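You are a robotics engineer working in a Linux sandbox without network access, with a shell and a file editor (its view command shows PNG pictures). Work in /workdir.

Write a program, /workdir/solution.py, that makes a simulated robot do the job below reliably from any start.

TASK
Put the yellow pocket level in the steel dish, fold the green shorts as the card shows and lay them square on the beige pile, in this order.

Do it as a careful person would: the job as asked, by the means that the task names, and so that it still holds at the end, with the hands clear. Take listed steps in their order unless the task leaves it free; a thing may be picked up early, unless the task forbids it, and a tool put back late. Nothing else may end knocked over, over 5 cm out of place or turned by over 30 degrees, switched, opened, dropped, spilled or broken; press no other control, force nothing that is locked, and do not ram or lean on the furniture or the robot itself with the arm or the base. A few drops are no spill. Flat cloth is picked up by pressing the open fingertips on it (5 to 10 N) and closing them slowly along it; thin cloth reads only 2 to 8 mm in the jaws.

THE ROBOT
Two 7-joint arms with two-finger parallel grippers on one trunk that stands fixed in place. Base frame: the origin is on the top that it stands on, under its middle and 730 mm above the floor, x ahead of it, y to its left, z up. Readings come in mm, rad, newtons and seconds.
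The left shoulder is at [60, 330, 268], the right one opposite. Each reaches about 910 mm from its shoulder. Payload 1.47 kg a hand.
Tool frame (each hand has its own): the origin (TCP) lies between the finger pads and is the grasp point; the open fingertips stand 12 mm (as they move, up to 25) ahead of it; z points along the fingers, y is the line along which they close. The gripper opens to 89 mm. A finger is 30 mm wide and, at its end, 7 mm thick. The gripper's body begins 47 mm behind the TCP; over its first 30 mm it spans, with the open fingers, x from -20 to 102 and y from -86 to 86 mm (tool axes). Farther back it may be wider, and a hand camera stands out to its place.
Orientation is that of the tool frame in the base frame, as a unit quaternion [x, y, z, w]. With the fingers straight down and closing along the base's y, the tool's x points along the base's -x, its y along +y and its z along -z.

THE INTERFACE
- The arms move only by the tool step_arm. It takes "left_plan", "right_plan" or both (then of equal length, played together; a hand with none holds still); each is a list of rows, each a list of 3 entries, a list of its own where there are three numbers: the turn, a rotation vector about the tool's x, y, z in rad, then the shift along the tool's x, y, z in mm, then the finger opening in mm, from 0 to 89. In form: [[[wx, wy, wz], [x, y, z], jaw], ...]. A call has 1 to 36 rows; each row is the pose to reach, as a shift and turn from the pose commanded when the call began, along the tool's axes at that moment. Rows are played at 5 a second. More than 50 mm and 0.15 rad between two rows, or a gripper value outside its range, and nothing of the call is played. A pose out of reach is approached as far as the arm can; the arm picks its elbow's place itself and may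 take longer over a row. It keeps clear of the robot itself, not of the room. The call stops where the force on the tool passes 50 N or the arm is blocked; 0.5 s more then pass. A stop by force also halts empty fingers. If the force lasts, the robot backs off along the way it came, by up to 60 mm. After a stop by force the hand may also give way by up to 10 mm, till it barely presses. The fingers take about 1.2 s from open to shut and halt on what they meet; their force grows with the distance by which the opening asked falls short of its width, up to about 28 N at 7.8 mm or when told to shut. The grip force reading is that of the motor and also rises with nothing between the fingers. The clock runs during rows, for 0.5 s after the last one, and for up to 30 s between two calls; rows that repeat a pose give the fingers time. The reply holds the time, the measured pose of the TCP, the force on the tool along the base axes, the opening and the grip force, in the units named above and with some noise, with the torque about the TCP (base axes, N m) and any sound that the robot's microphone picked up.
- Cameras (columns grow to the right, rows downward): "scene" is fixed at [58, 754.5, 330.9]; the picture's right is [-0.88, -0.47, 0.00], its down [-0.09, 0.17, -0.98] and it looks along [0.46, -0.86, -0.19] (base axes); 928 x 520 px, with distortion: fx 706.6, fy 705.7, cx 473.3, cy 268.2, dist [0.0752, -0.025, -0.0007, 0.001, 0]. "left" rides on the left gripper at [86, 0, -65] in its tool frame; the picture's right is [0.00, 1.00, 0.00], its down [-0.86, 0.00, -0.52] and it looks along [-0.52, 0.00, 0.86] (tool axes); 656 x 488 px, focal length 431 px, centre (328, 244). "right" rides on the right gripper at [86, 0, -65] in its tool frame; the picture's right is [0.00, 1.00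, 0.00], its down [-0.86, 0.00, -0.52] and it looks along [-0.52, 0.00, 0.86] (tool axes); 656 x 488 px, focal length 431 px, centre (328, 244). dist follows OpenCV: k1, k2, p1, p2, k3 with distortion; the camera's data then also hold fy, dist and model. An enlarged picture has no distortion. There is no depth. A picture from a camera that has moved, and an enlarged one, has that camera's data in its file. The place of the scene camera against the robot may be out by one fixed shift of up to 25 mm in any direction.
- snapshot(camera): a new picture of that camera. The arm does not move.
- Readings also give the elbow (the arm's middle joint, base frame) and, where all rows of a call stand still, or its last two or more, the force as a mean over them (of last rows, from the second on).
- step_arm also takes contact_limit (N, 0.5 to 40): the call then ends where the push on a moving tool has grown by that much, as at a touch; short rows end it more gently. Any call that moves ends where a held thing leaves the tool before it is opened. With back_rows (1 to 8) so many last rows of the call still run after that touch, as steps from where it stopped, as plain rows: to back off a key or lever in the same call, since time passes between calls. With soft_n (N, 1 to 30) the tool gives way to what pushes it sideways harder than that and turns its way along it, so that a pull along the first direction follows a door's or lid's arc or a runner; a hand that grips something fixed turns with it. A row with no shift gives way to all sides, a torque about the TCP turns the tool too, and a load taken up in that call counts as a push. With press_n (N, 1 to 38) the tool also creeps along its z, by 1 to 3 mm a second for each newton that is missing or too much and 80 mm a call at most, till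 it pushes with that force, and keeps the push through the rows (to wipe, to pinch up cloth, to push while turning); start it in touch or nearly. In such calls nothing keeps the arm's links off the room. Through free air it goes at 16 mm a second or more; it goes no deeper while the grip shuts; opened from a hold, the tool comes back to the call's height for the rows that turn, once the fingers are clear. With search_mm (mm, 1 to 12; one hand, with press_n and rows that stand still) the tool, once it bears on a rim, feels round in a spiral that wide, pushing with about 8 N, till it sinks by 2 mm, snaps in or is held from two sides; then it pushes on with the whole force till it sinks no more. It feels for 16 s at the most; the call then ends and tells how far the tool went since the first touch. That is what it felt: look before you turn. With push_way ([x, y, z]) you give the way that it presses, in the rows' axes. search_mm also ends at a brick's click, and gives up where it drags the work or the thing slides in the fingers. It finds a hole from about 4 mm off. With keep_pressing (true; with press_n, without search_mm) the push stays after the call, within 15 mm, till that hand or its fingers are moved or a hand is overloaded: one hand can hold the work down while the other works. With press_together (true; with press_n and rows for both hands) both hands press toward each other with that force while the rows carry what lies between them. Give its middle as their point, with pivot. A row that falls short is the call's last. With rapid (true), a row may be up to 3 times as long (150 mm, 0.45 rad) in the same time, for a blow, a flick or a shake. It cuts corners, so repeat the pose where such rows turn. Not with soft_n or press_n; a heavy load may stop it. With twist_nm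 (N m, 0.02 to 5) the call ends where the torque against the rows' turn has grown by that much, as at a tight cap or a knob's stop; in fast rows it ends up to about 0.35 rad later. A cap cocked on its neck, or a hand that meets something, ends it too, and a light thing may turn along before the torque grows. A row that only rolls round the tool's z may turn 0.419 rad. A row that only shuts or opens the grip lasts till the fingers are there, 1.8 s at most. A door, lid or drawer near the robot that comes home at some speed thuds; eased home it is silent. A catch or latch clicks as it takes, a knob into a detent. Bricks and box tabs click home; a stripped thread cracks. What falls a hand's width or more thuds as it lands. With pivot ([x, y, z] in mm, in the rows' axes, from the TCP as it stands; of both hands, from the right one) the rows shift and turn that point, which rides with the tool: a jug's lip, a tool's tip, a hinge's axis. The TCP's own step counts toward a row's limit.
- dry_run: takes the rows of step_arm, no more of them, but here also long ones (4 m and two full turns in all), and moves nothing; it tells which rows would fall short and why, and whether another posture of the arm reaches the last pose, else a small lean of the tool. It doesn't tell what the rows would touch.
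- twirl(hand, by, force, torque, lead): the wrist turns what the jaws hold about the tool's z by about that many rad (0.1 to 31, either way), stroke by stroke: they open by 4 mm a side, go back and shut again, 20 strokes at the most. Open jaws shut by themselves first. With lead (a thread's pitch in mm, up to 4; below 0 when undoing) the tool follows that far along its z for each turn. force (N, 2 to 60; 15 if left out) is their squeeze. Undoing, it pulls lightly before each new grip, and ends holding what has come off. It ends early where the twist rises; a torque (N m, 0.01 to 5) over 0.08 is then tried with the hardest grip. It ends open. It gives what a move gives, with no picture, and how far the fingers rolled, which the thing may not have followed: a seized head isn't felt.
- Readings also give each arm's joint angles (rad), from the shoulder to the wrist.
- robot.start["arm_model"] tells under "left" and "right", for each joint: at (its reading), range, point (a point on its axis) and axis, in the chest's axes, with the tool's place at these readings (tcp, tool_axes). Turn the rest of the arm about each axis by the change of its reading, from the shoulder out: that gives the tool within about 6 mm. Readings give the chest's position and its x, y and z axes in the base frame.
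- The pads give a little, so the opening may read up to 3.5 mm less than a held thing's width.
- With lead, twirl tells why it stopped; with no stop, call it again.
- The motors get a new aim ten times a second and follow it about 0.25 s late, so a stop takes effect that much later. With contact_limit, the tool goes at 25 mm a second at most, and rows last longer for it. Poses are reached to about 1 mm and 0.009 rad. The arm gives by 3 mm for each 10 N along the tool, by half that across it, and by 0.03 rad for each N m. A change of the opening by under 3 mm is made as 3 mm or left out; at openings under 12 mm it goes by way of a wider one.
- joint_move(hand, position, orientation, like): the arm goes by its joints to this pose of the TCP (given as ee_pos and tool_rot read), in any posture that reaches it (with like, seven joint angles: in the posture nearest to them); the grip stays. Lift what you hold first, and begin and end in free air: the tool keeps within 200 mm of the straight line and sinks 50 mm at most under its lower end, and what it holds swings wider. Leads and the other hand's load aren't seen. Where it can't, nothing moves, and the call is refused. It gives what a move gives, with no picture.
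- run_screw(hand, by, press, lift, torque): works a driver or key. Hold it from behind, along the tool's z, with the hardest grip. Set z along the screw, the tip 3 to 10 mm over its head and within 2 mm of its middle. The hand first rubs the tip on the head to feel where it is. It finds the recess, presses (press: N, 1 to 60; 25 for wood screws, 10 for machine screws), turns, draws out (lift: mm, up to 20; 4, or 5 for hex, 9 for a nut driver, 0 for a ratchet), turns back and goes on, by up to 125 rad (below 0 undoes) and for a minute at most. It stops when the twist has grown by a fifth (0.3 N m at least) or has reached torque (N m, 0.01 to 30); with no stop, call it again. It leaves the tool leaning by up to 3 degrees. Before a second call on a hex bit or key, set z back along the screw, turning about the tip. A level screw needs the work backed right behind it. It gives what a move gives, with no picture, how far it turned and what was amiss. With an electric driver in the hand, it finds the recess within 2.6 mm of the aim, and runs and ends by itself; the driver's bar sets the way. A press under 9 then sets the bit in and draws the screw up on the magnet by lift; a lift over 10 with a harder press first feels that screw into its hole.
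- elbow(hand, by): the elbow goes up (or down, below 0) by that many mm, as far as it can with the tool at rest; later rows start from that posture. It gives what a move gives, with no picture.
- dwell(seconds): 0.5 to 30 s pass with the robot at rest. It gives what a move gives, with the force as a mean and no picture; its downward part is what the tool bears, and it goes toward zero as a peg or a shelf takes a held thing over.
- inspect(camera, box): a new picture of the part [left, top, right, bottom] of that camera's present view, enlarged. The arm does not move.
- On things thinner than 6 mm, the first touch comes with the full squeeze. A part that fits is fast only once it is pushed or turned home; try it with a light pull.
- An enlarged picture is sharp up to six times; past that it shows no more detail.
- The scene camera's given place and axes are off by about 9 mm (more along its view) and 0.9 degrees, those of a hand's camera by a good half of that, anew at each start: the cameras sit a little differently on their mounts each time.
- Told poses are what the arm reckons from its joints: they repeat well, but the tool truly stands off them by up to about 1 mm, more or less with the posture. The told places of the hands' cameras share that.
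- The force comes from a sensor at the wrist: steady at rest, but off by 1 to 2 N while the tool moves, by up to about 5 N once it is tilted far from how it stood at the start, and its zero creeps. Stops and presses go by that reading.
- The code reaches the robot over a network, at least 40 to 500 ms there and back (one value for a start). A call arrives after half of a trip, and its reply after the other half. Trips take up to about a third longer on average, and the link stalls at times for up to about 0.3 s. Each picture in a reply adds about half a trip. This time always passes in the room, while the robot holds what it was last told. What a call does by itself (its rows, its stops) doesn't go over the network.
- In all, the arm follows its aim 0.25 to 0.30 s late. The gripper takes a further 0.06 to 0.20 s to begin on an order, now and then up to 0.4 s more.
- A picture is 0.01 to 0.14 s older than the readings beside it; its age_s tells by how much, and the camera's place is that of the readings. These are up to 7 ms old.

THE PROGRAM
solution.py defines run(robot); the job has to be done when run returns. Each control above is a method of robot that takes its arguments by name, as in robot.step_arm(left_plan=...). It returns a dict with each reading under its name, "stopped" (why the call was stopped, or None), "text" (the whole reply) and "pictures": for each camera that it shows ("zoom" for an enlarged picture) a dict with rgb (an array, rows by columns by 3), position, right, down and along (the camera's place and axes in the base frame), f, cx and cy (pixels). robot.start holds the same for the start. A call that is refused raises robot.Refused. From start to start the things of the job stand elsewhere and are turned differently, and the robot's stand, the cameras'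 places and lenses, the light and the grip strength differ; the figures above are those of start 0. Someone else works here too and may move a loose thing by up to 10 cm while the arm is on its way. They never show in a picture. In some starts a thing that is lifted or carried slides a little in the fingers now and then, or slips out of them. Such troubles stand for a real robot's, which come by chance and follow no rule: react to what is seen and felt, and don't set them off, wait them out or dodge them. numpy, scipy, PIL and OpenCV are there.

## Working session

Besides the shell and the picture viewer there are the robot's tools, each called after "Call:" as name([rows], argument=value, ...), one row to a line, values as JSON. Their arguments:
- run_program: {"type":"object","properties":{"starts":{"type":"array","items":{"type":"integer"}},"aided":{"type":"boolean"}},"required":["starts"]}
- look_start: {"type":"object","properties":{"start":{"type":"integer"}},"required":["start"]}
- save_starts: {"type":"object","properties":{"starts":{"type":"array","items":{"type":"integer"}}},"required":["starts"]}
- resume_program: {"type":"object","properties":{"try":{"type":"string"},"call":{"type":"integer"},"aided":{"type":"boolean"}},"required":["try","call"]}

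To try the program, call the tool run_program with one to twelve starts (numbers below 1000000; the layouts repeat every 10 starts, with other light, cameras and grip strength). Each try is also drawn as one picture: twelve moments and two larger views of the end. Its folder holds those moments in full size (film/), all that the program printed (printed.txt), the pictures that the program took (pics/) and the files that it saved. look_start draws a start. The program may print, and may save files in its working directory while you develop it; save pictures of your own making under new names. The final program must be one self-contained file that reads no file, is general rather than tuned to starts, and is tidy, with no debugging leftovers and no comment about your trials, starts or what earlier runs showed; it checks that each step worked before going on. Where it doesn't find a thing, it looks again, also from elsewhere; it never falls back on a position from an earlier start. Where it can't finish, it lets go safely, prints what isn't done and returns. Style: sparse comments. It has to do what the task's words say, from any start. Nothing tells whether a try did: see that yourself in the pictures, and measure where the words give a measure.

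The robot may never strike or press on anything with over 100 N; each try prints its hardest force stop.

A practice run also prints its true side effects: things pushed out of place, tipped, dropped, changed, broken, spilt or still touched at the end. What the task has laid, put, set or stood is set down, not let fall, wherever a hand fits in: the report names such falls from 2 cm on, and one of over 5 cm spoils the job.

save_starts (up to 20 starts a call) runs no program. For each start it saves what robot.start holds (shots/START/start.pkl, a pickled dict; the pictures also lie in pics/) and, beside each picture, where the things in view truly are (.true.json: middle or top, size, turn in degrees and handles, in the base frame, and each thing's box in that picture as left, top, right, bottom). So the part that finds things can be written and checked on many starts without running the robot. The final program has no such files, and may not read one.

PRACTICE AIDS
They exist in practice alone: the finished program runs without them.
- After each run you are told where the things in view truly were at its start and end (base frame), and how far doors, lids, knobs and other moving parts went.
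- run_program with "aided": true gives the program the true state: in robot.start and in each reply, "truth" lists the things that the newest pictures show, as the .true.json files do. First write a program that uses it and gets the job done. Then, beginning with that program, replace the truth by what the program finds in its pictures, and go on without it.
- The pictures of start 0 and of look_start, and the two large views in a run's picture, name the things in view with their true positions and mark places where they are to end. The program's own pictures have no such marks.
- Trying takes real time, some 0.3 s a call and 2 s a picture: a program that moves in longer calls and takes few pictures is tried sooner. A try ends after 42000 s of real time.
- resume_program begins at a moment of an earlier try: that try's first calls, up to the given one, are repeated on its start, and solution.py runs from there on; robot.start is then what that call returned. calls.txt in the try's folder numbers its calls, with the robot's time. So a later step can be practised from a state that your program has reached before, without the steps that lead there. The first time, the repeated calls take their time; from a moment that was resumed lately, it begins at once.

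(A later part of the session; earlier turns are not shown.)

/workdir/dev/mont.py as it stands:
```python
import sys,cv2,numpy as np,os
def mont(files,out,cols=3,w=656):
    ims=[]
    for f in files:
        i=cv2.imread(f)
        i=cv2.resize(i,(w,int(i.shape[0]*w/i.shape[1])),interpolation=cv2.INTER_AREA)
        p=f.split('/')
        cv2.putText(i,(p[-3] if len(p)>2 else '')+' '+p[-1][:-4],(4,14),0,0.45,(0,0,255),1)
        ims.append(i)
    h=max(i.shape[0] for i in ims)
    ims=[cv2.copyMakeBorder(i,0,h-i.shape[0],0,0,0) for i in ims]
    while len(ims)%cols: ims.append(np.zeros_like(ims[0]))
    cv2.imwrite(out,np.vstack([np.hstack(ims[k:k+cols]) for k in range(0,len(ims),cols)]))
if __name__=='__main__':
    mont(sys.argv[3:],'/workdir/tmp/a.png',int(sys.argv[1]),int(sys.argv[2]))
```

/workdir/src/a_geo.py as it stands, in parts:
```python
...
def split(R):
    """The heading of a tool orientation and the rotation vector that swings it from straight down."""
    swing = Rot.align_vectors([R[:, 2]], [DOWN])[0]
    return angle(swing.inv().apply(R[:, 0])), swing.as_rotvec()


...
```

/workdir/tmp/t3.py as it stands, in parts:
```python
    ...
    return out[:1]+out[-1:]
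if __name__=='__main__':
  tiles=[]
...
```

```bash
cd /workdir; sed -n '1,/C/p' runs/019_start16/log.txt | head -30 | cut -c1-220; grep -n "def trail" -A22 runs/019_start16/solution.py | head -70; python3 dev/mont.py 6 320 $(for s in 6 16 26 36 46 56 66 76 86 96 106 116; do ls runs/019_start$s/T0.png runs/019_start$s/B0.png; done)
```

```text
variant 1 style 1 [(520, 260)] waist [(250, 415)] 20 56 1.5 centre 70 26 44 djaw 76
level t=11.6 real=34 | l [300, 400, 400] gap 88.8 F [0.0, 0.1, 0.1] | r [277, -66, 29] gap 18.0 F [-0.1, -0.3, 0.1]
   stopped: stopped in row 6 (right hand): the held thing left the tool; the commanded pose is now the measured one
level placed t=16.6 real=47 | l [300, 400, 400] gap 88.8 F [0.0, 0.1, 0.1] | r [298, -167, 200] gap 60.5 F [0.2, 0.3, -0.1]
level t=22.2 real=63 | l [300, 400, 400] gap 88.8 F [0.0, 0.0, 0.1] | r [287, -116, 29] gap 18.0 F [-0.3, -0.1, 0.4]
level placed t=28.1 real=82 | l [300, 400, 400] gap 88.8 F [0.0, 0.1, 0.1] | r [322, -267, 200] gap 60.0 F [-0.2, -0.1, -0.4]
   T A c [302.0, 158.0, 27.0] own [[271.0, 183.0, 1.0], [240.0, 81.0, 1.0], [432.0, 109.0, 2.0], [342.0, 224.0, 1.0]] neck [396.0, 256.0, 1.0] top 97.0 open 0.24
   T  c [302.0, 158.0, 27.0] own [[271.0, 183.0, 1.0], [240.0, 81.0, 1.0], [432.0, 109.0, 2.0], [342.0, 224.0, 1.0]] neck [396.0, 256.0, 1.0] top 97.0 open 0.24
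   tip right [462.1 102.2] -> [460.7 113.2] angle 116.64064516341952
low t=41.8 real=159 | l [280, 380, 400] gap 88.8 F [0.0, 0.0, 0.2] | r [435, 127, 34] gap 54.0 F [-0.2, -0.1, 0.0]
pinched t=46.0 real=295 | l [280, 380, 400] gap 88.8 F [0.0, -0.1, 0.3] | r [437, 130, 30] gap 9.6 F [0.0, 0.3, 7.0]
single t=52.0 real=500 | l [280, 380, 400] gap 88.8 F [0.0, 0.0, 0.3] | r [319, 133, 644] gap 3.6 F [1.5, -0.1, -2.1]
   T  c [329.0, 145.0, 316.0] own [[321.0, 196.0, 23.0], [263.0, 131.0, 171.0], [339.0, 92.0, 582.0], [325.0, 54.0, 322.0]] neck [292.0, 47.0, 395.0] top 630.0 open 0.13
trailed t=55.9 real=607 | l [280, 380, 400] gap 88.8 F [0.0, 0.0, 0.2] | r [328, -330, 298] gap 3.1 F [-0.5, 0.8, -1.2]
   T T0 c [317.0, -154.0, 68.0] own [[271.0, 84.0, 1.0], [260.0, -112.0, 1.0], [350.0, -365.0, 242.0], [417.0, -214.0, 28.0]] neck [347.0, -298.0, 57.0] top 288.0 open 0.32
   tip left [312.4 130.1] -> [291.  142.3] angle 116.21239596459112
low t=64.8 real=815 | l [289, 115, 34] gap 45.6 F [0.1, 0.4, 0.7] | r [328, -330, 298] gap 3.1 F [-0.5, 0.9, -1.4]
pinched t=69.4 real=954 | l [290, 114, 28] gap 5.3 F [-0.6, -0.4, 7.6] | r [328, -330, 298] gap 3.1 F [-0.4, 0.9, -1.1]
hung t=73.6 real=1087 | l [279, 221, 517] gap 4.8 F [0.0, -0.5, -1.2] | r [279, -178, 516] gap 3.1 F [-0.1, 0.7, -1.5]
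span 430 t=74.5 real=1122 | l [279, 236, 517] gap 4.8 F [0.0, -0.7, -0.9] | r [279, -193, 516] gap 3.1 F [-0.3, 0.9, -1.5]
span 460 t=75.5 real=1170 | l [279, 251, 516] gap 4.8 F [0.0, -0.8, -0.9] | r [279, -208, 516] gap 3.1 F [-0.3, 0.9, -1.5]
span 490 t=76.5 real=1215 | l [279, 266, 516] gap 4.8 F [-0.2, -1.1, -1.2] | r [279, -222, 517] gap 3.1 F [-0.2, 1.3, -1.3]
   T  c [281.0, -8.0, 348.0] own [[264.0, 233.0, 479.0], [236.0, -110.0, 60.0], [296.0, -250.0, 455.0], [319.0, -14.0, 261.0]] neck [281.0, -128.0, 299.0] top 517.0 open 0.19
laid t=81.8 real=1476 | l [574, 263, 36] gap 4.8 F [0.0, -0.1, 1.1] | r [574, -222, 37] gap 3.6 F [-0.7, 0.5, 5.6]
free t=85.7 real=1674 | l [573, 263, 36] gap 4.8 F [0.1, 0.1, 1.4] | r [543, -221, 155] gap 88.8 F [-0.1, 0.3, -0.2]
   T B0 c [526.0, -12.0, 13.0] own [[559.0, 226.0, 8.0], [252.0, -121.0, 2.0], [588.0, -265.0, 3.0], [524.0, -28.0, 2.0]] neck [512.0, -127.0, 2.0] top 65.0 open 0.51
   tip right [ 255.7 -138.4] -> [ 251.  -132.6] angle 85.40907432700473
low t=94.3 real=2020 | l [573, 263, 36] gap 4.8 F [0.1, 0.1, 1.4] | r [277, -131, 34] gap 46.3 F [-0.3, 0.3, 0.1]
pinched t=102.8 real=2329 | l [573, 263, 36] gap 4.8 F [0.1, 0.0, 1.4] | r [279, -128, 27] gap 3.1 F [-0.5, 0.9, 8.2]
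hung t=106.7 real=2452 | l [280, 221, 517] gap 4.8 F [0.0, -0.2, -1.4] | r [282, -181, 517] gap 3.1 F [-0.2, 0.4, -1.1]
443:def trail(A, h, style, tag):
444-    s, o = SIDE[h], OTHER[h]
445-    A.go({h: (at(A.pos(h), max(A.pos(h)[2], 300)),)}, {h: ([320, -s * 130, 650], tool(-s * 90))}, hold=1); A.show("single"); tr(A)
446-    if not holds(A, h): return
447-    A.go({h: ([330, s * 330, 300], tool(-s * 90))}, step=40); A.show("trailed")
448-    v = overview(A, [330, -s * 60], tag, 480, o, True)
449-    c = extreme(outline(v, 5), -s * 90)
450-    if GHOST: c = np.array([330, -s * 10.]), way(s * 90 - 35), way(s * 90 + 35)
451-    take_tip(A, o, c, style)
452-
453-def edge_grips(A, corners, along, inset, jaw):
454-    (pl, al), (pr, ar) = seam_grips(*corners, along, inset)
455-    return {"left": (pl, tool(al), jaw), "right": (pr, tool(ar + 180), jaw)}
456-
457-def run(robot):
458-    A = Arms(robot)
459-    k = variant(robot)
460-    style = k % 2
461-    slope = [[(520, 260)], [(330, 385)]][k // 2 % 2]
462-    wprofile = [[], [(250, 415)], "swing"][k % 3]
463-    winset, wjaw, wtension = [(20, 56, 1.5), (28, 60, 3.0)][k // 6]
464-    ijaw, iinset, cjaw = [(85, 26, 56), (70, 26, 44), (85, 42, 44), (70, 42, 56)][(k + k // 4) % 4]
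465-    djaw = [76, 56][k // 3 % 2]
```

View /workdir/tmp/a.png

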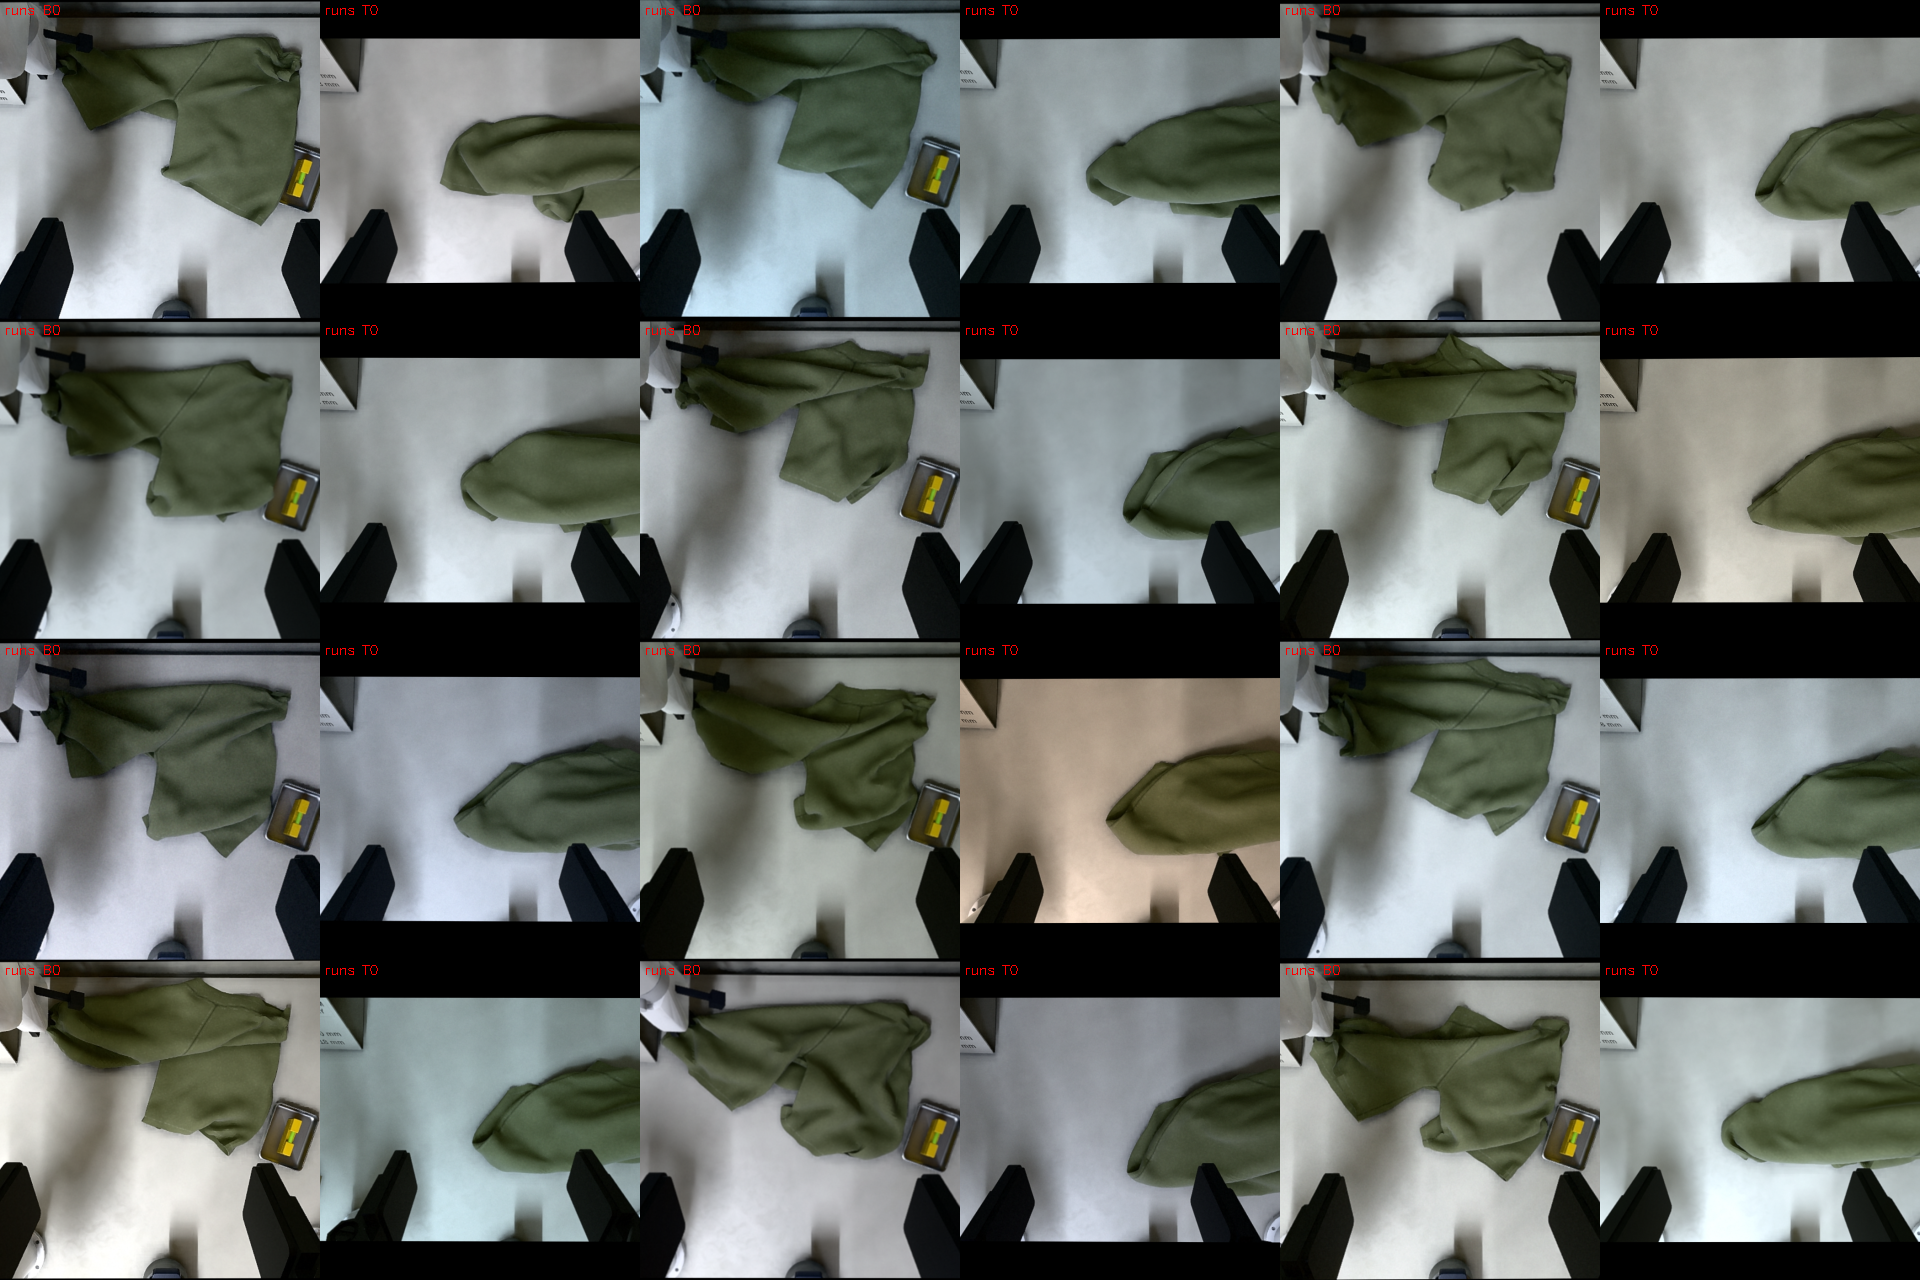

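```bash
cd /workdir; cat > dev/mont.py <<'EOF'
import sys,cv2,numpy as np,os
def mont(files,out,cols=3,w=656):
    ims=[]
    for f in files:
        i=cv2.imread(f) if f!='-' else np.zeros((100,100,3),np.uint8)
        i=cv2.resize(i,(w,int(i.shape[0]*w/i.shape[1])),interpolation=cv2.INTER_AREA)
        p=f.split('/')
        cv2.putText(i,(p[1].replace('start','') if len(p)>2 else '')+' '+p[-1][:-4],(4,14),0,0.5,(0,0,255),2)
        ims.append(i)
    h=max(i.shape[0] for i in ims)
    ims=[cv2.copyMakeBorder(i,0,h-i.shape[0],0,0,0) for i in ims]
    while len(ims)%cols: ims.append(np.zeros_like(ims[0]))
    cv2.imwrite(out,np.vstack([np.hstack(ims[k:k+cols]) for k in range(0,len(ims),cols)]))
if __name__=='__main__':
    mont(sys.argv[3:],'/workdir/tmp/a.png',int(sys.argv[1]),int(sys.argv[2]))
EOF
python3 dev/mont.py 7 280 $(for s in 121 122 127 129 131; do ls runs/026_start$s/k*.png | sed -n 4,10p; done)
```

```text
(no output)
```

View /workdir/tmp/a.png

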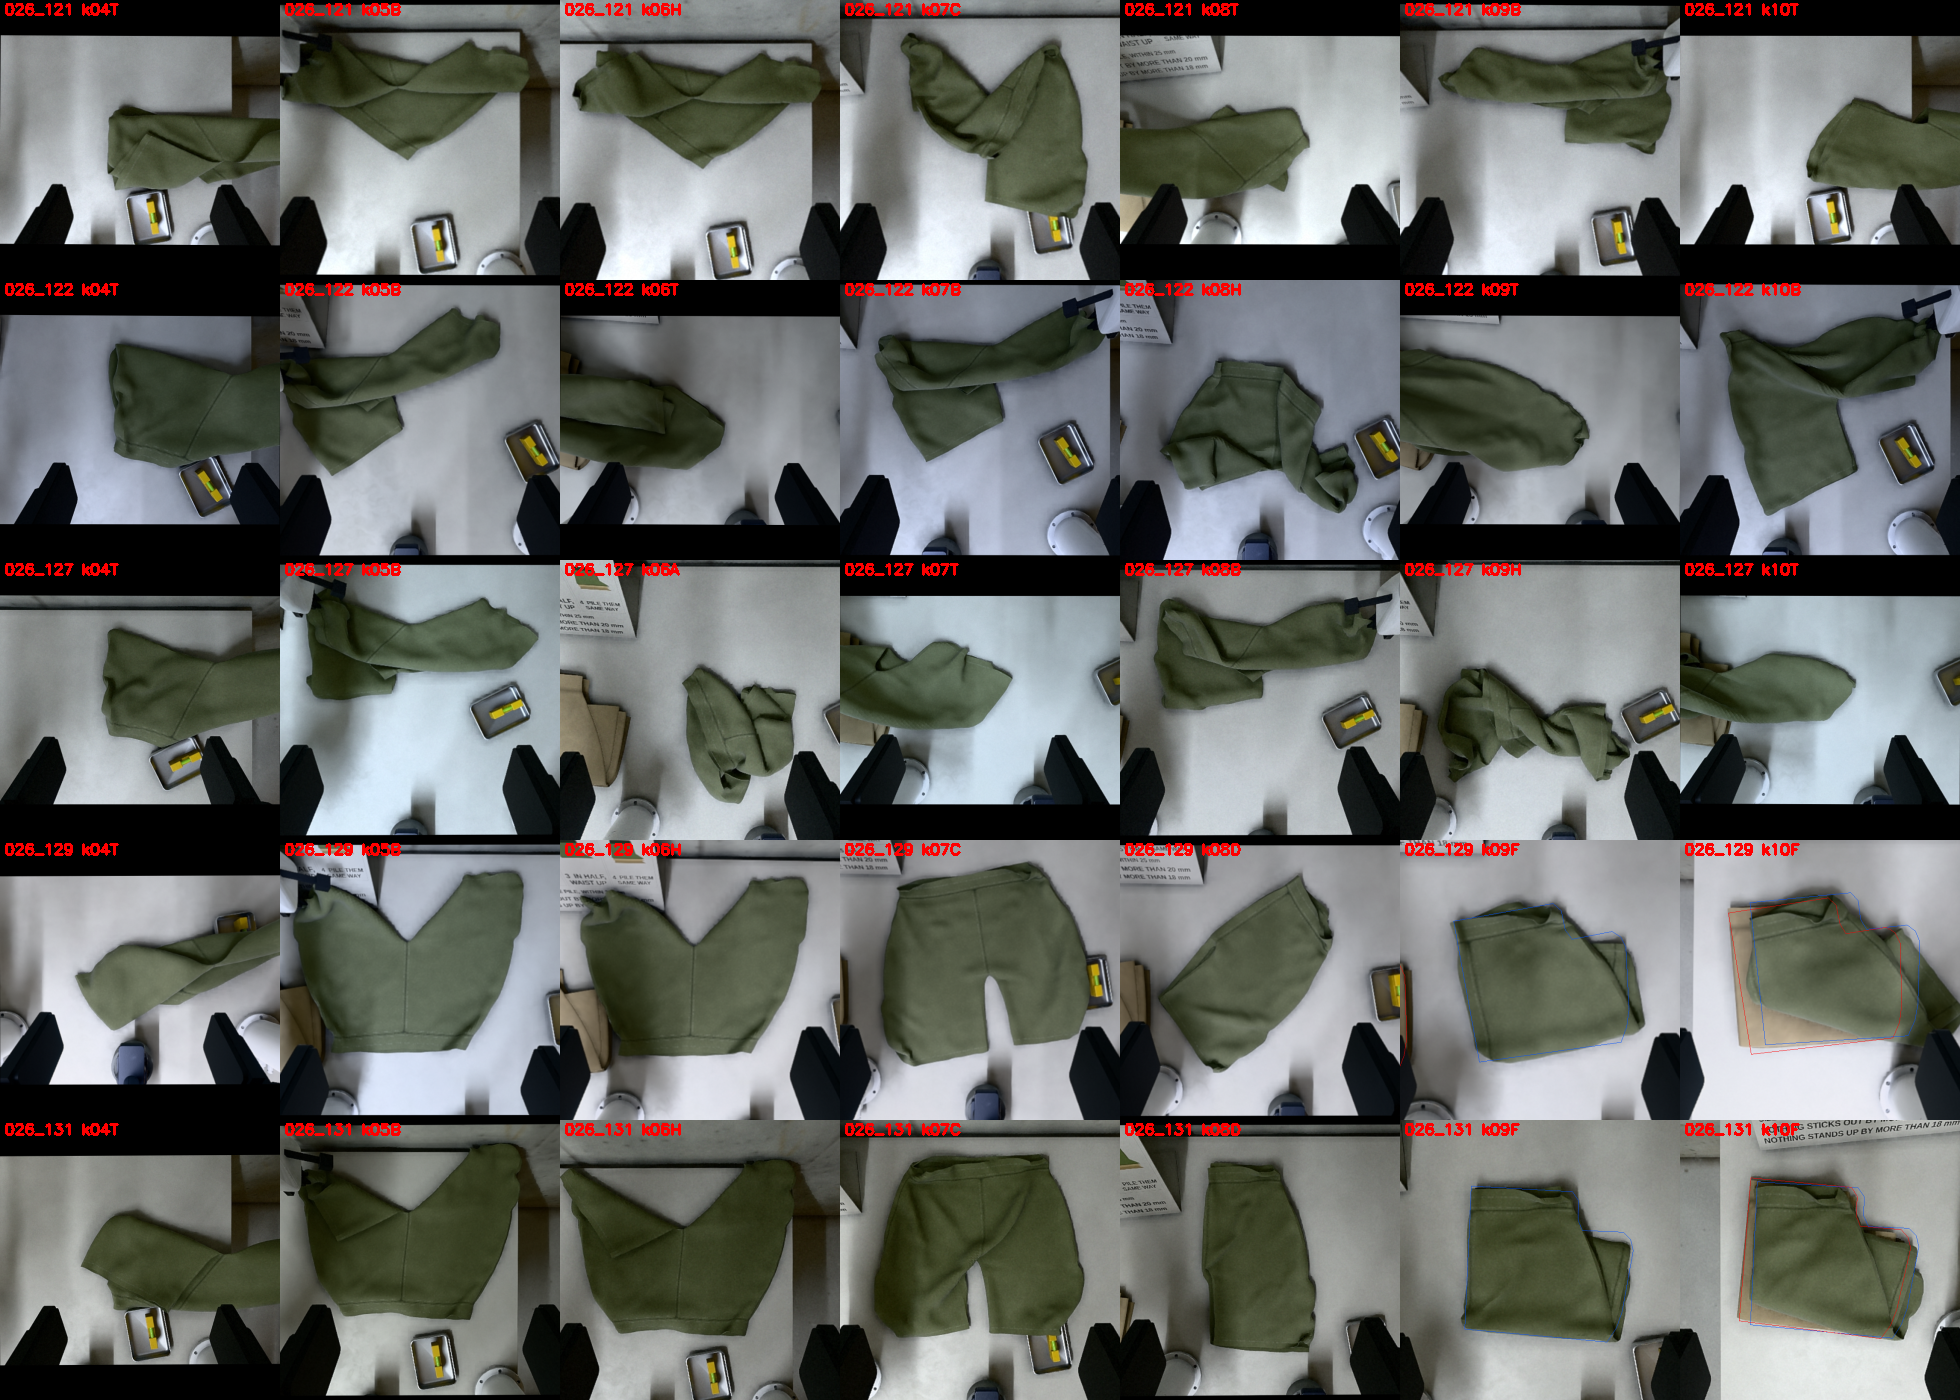

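```bash
cd /workdir; r=runs/026_start; python3 dev/mont.py 7 280 ${r}120/k0[4-8]* ${r}120/k1[12]* ${r}123/k0[4-8]* ${r}124/k0[78]* ${r}125/k0[456]* ${r}132/k0[456]* ${r}124/k12* ${r}126/k0[4-9]* ${r}126/k11* ${r}128/k0[6-9]* ${r}128/k1[01]* ${r}122/k11*
```

```text
(no output)
```

View /workdir/tmp/a.png

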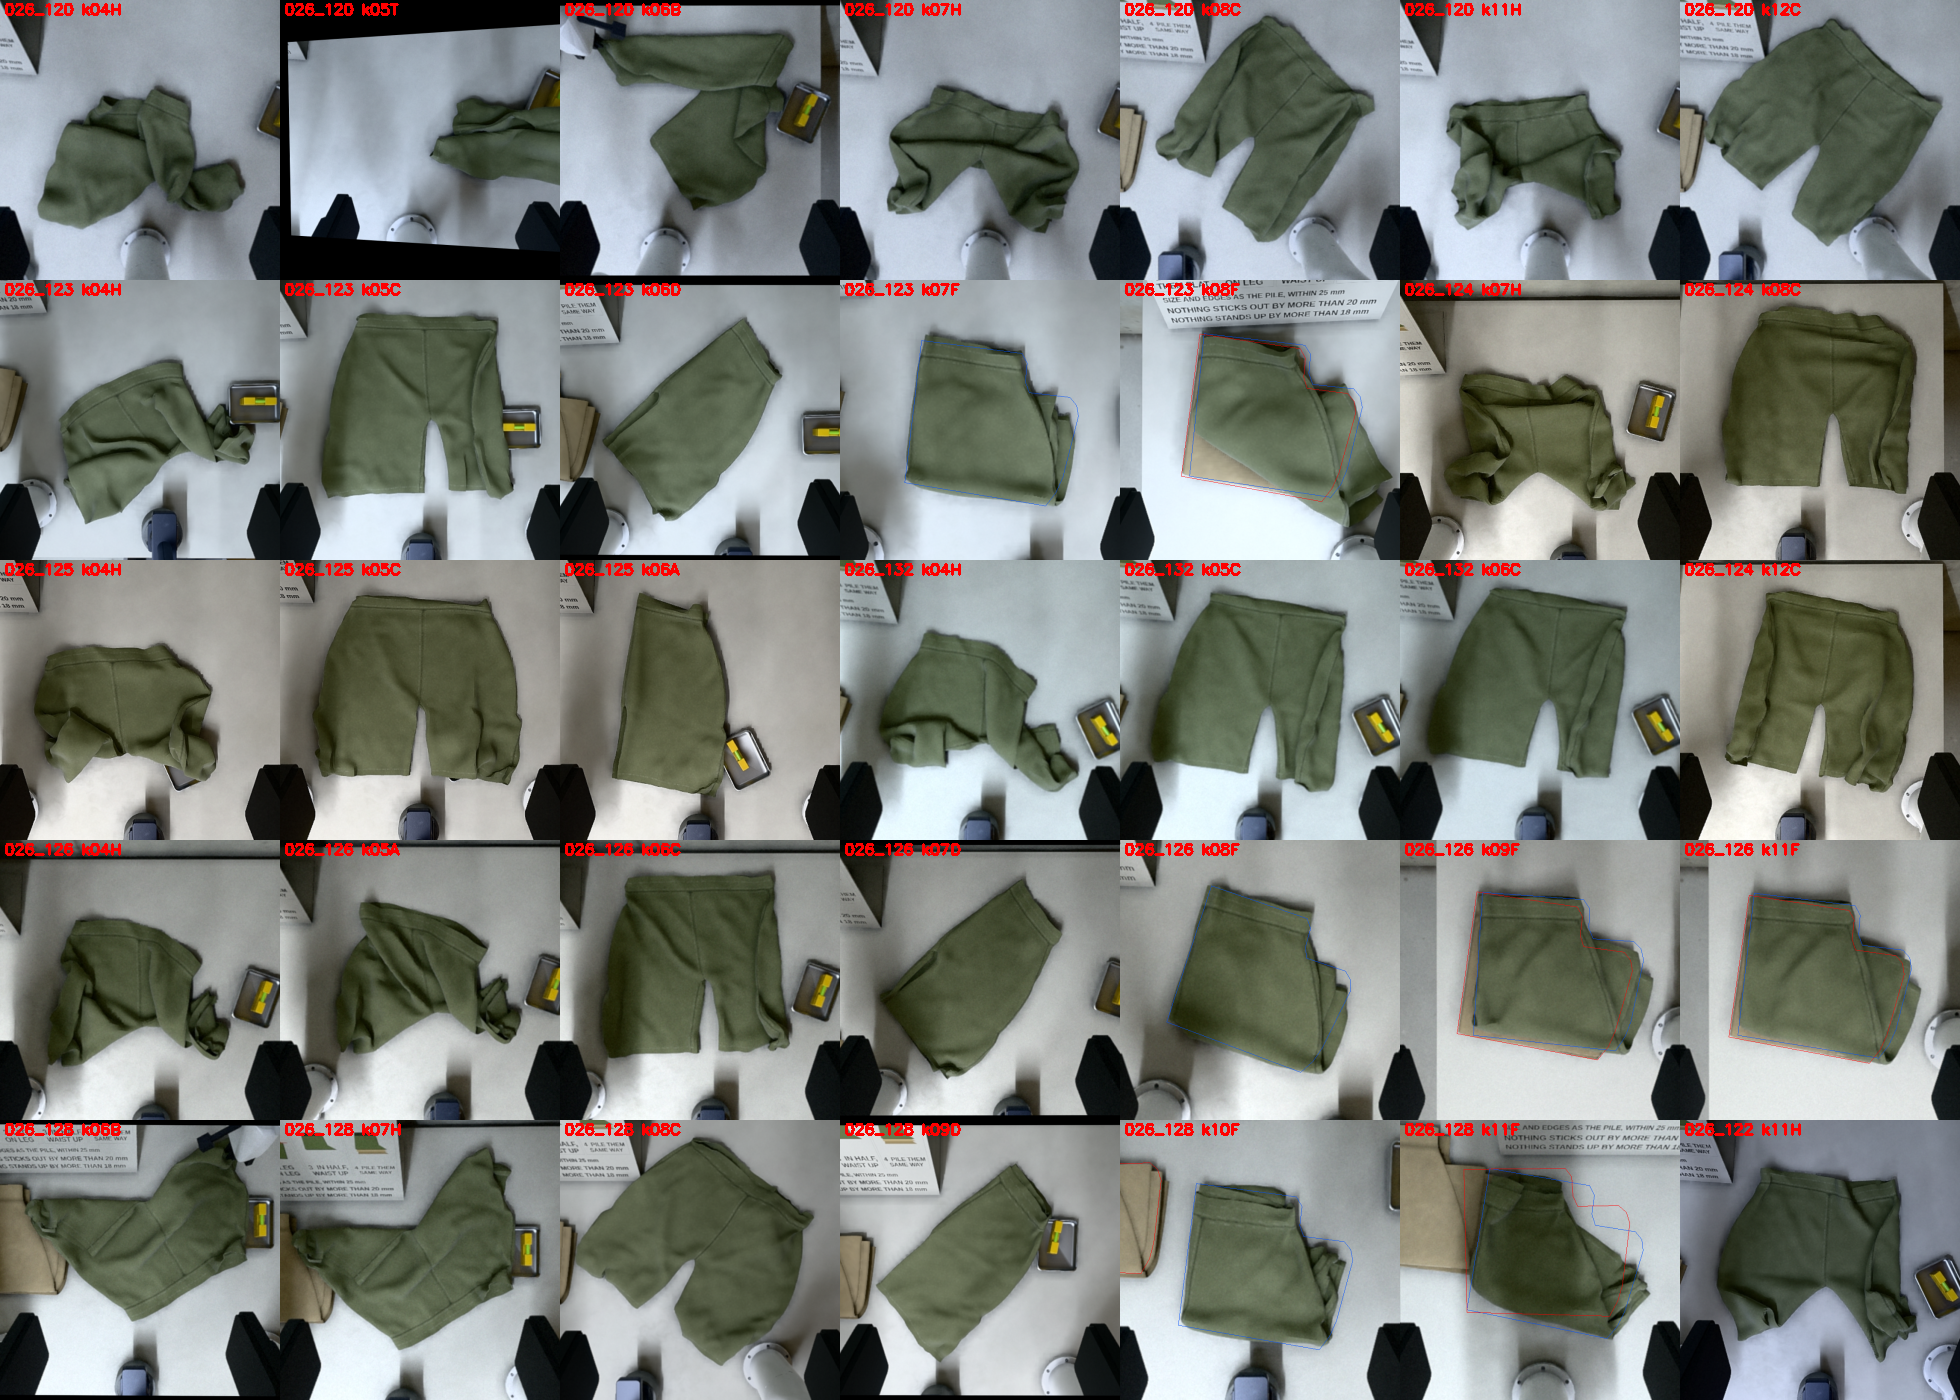

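```bash
cd /workdir; python3 dev/mont.py 8 245 $(for s in 6 16 26 36 46 56 66 76 86 96 106 116; do for t in B0 B1 C D; do f=runs/019_start$s/$t.png; [ -f $f ] && echo $f || echo -; done; done); sed -n '457,560p' runs/019_start16/solution.py
```

```text
def run(robot):
    A = Arms(robot)
    k = variant(robot)
    style = k % 2
    slope = [[(520, 260)], [(330, 385)]][k // 2 % 2]
    wprofile = [[], [(250, 415)], "swing"][k % 3]
    winset, wjaw, wtension = [(20, 56, 1.5), (28, 60, 3.0)][k // 6]
    ijaw, iinset, cjaw = [(85, 26, 56), (70, 26, 44), (85, 42, 44), (70, 42, 56)][(k + k // 4) % 4]
    djaw = [76, 56][k // 3 % 2]
    print("variant", k, "style", style, slope, "waist", wprofile, winset, wjaw, wtension, "centre", ijaw, iinset, cjaw, "djaw", djaw)
    A.jump("left", [300, 400, 400], tool(0))
    if not GHOST: level_aided(A, robot.start["truth"])
    P = outline(overview(A, [310, 150], "A", 520), 6)
    W1 = corner_by(P, np.array(tr(A)["centre"][:2]) + [156, -50], 25)
    park(A, "left")
    take_tip(A, "right", W1, 0)
    older, waist = "right", None
    for n in range(5):
        have = [h for h in HANDS if holds(A, h)]
        if not have: return
        if len(have) == 1:
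            older = have[0]
            A.to(OTHER[older], at(A.pos(OTHER[older]), max(200, A.pos(OTHER[older])[2])), jaw=89); park(A, OTHER[older])
            trail(A, older, style, "T%d" % n)
        S = Pair(A, {"right": 0, "left": 180}, 400)
        A.go({h: (at(A.pos(h), max(A.pos(h)[2], low(130))),) for h in HANDS}, S.pose([280, 20], 520, 90), hold=1); A.show("hung")
        if not all(holds(A, h) for h in HANDS): continue
        for _ in range(3):
            if (A.force("right") - A.force("left"))[1] / 2 > 1.3: break
            S.span += 30; A.go(S.pose([280, 20], 520, 90)); A.show("span %d" % S.span)
        A.look("scene"); tr(A)
        wide, S.span = S.span, min(S.span, 450)
        first = [S.pose([190, 20], 500, 90)]
        S.span = wide - 10
        A.go(*first, *[S.pose([x, 20], z, 90) for x, z in slope + [(575, 38)]], step=40); A.show("laid")
        release(A, [older], back=(-30, 0))
        P = outline(overview(A, [360, 20], "B%d" % n, 620, older, True), 5)
        waist = waist_of(P, 180)
        if GHOST: waist = n and ((np.array([250., 190]), way(-90), way(15)), (np.array([250., -150]), way(-15), way(90)))
        if waist: break
        c = extreme(P, 180 - SIDE[older] * 30)
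        if GHOST: c = np.array([230., -150]), way(0), way(90)
        take_tip(A, older, c, style)
        older = OTHER[older]
    if not waist: return
    release(A, [OTHER[older]], back=(-30, 0))
    grips = edge_grips(A, waist, 22, winset, wjaw)
    park(A, older)
    seen = []
    for h, c in zip(HANDS, waist):
        A.jump(h, at(grips[h][0], 170), grips[h][1]); v = A.look(h)
        seen.append(c if GHOST else corner_by(outline(v, 5), c[0], 22))
    print("waist", waist[0][0], waist[1][0], "->", seen[0][0], seen[1][0])
    pinch(A, edge_grips(A, seen, 22, winset, wjaw))
    S = Pair(A, {"right": 0, "left": 180}); S.span = min(S.span, 285)
    A.go({h: (at(A.pos(h), low(110)),) for h in HANDS}, S.pose([400, 40], 400, 90), S.pose([380, 40], 540, 90), hold=1); A.show("hung waist")
    S.tauten([380, 40], 540, 90, 335, wtension)
    A.look("scene"); A.look("right"); tr(A)
    if wprofile == "swing":
        A.go(S.pose([135, 40], 510, 90), S.pose([165, 40], 470, 90), S.pose([575, 40], 34, 90), step=49)
    else:
        A.go(S.pose([130, 40], 500, 90), hold=2, step=30)
        A.go(*[S.pose([x, 40], z, 90) for x, z in [(150, 478)] + wprofile + [(575, 34)]], step=36)
    A.show("spread")
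    top = (A.pos("left")[:2] + A.pos("right")[:2]) / 2
    release(A, HANDS)
    v = overview(A, [350, 40], "C", 620)

    M = rectified(v, [350, 40], 0, 350, 1.0, 6, green_of(v).astype(np.uint8) * 255) > 127
    r, c = np.nonzero(cv2.morphologyEx(M.astype(np.uint8), cv2.MORPH_OPEN, np.ones((3, 3))))
    Q = np.stack([700 - r, 390 - c], 1).astype(float)
    Q = Q[(np.abs(Q[:, 1] - 40) < 235) & (Q[:, 0] < 650)]
    if GHOST: a, b = np.array([570., 40]), np.array([165., 40])
    else:
        wx = Q[np.abs(Q[:, 1] - top[1]) < 20][:, 0].max()
        band = Q[np.abs(Q[:, 0] - (wx - 35)) < 5]
        wy = (band[:, 1].min() + band[:, 1].max()) / 2
        hy = wy
        for _ in range(2):
            hx = max(Q[np.abs(Q[:, 1] - hy - s * 45) < 15][:, 0].min() for s in (1, -1))
            ys = np.sort(Q[(np.abs(Q[:, 0] - hx - iinset) < 4) & (np.abs(Q[:, 1] - wy) < 80)][:, 1])
            if len(ys) > 2 and np.diff(ys).max() > 2:
                i = np.argmax(np.diff(ys)); hy = (ys[i] + ys[i + 1]) / 2; print("gap", np.diff(ys).max())
        a, b = np.array([wx - 26, wy]), np.array([hx + iinset, hy])
    print("centre grips", a, b)
    e = angle(a - b)
    grips = {"right": (a, tool(e + 180), cjaw), "left": (b, tool(e), ijaw)}
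    for h in ("left", "right"): A.jump(h, at(grips[h][0], 170), grips[h][1]); A.look(h)
    pinch(A, grips, 8, 6)
    S = Pair(A, {"right": 0, "left": 180}); S.span = min(S.span, 390)
    A.go({h: (at(A.pos(h), low(110)),) for h in HANDS}, S.pose([350, 0], 350, 170), hold=1); A.show("hung centre")
    S.tauten([350, 0], 350, 170, 440)
    A.look("scene"); A.look("right"); A.look("left"); tr(A)
    end = np.array([370, 150])
    A.go(S.pose(end - 300 * way(75), 325, 165), hold=2, step=30)
    A.go(S.pose(end - 270 * way(75), 285, 165), S.pose(end, 34, 165), step=36); A.show("laid centre")
    release(A, HANDS)
    P = outline(overview(A, [350, 40], "D", 600), 8)

    if GHOST: P = np.array([[105, -35], [545, -70], [600, 100], [150, 220]]); P = np.vstack([np.linspace(P[i - 1], P[i], 200) for i in range(4)])
    theta = -20
    for _ in range(3):
        a, b = way(theta), way(theta + 90)
        u, w = P @ a, P @ b
```

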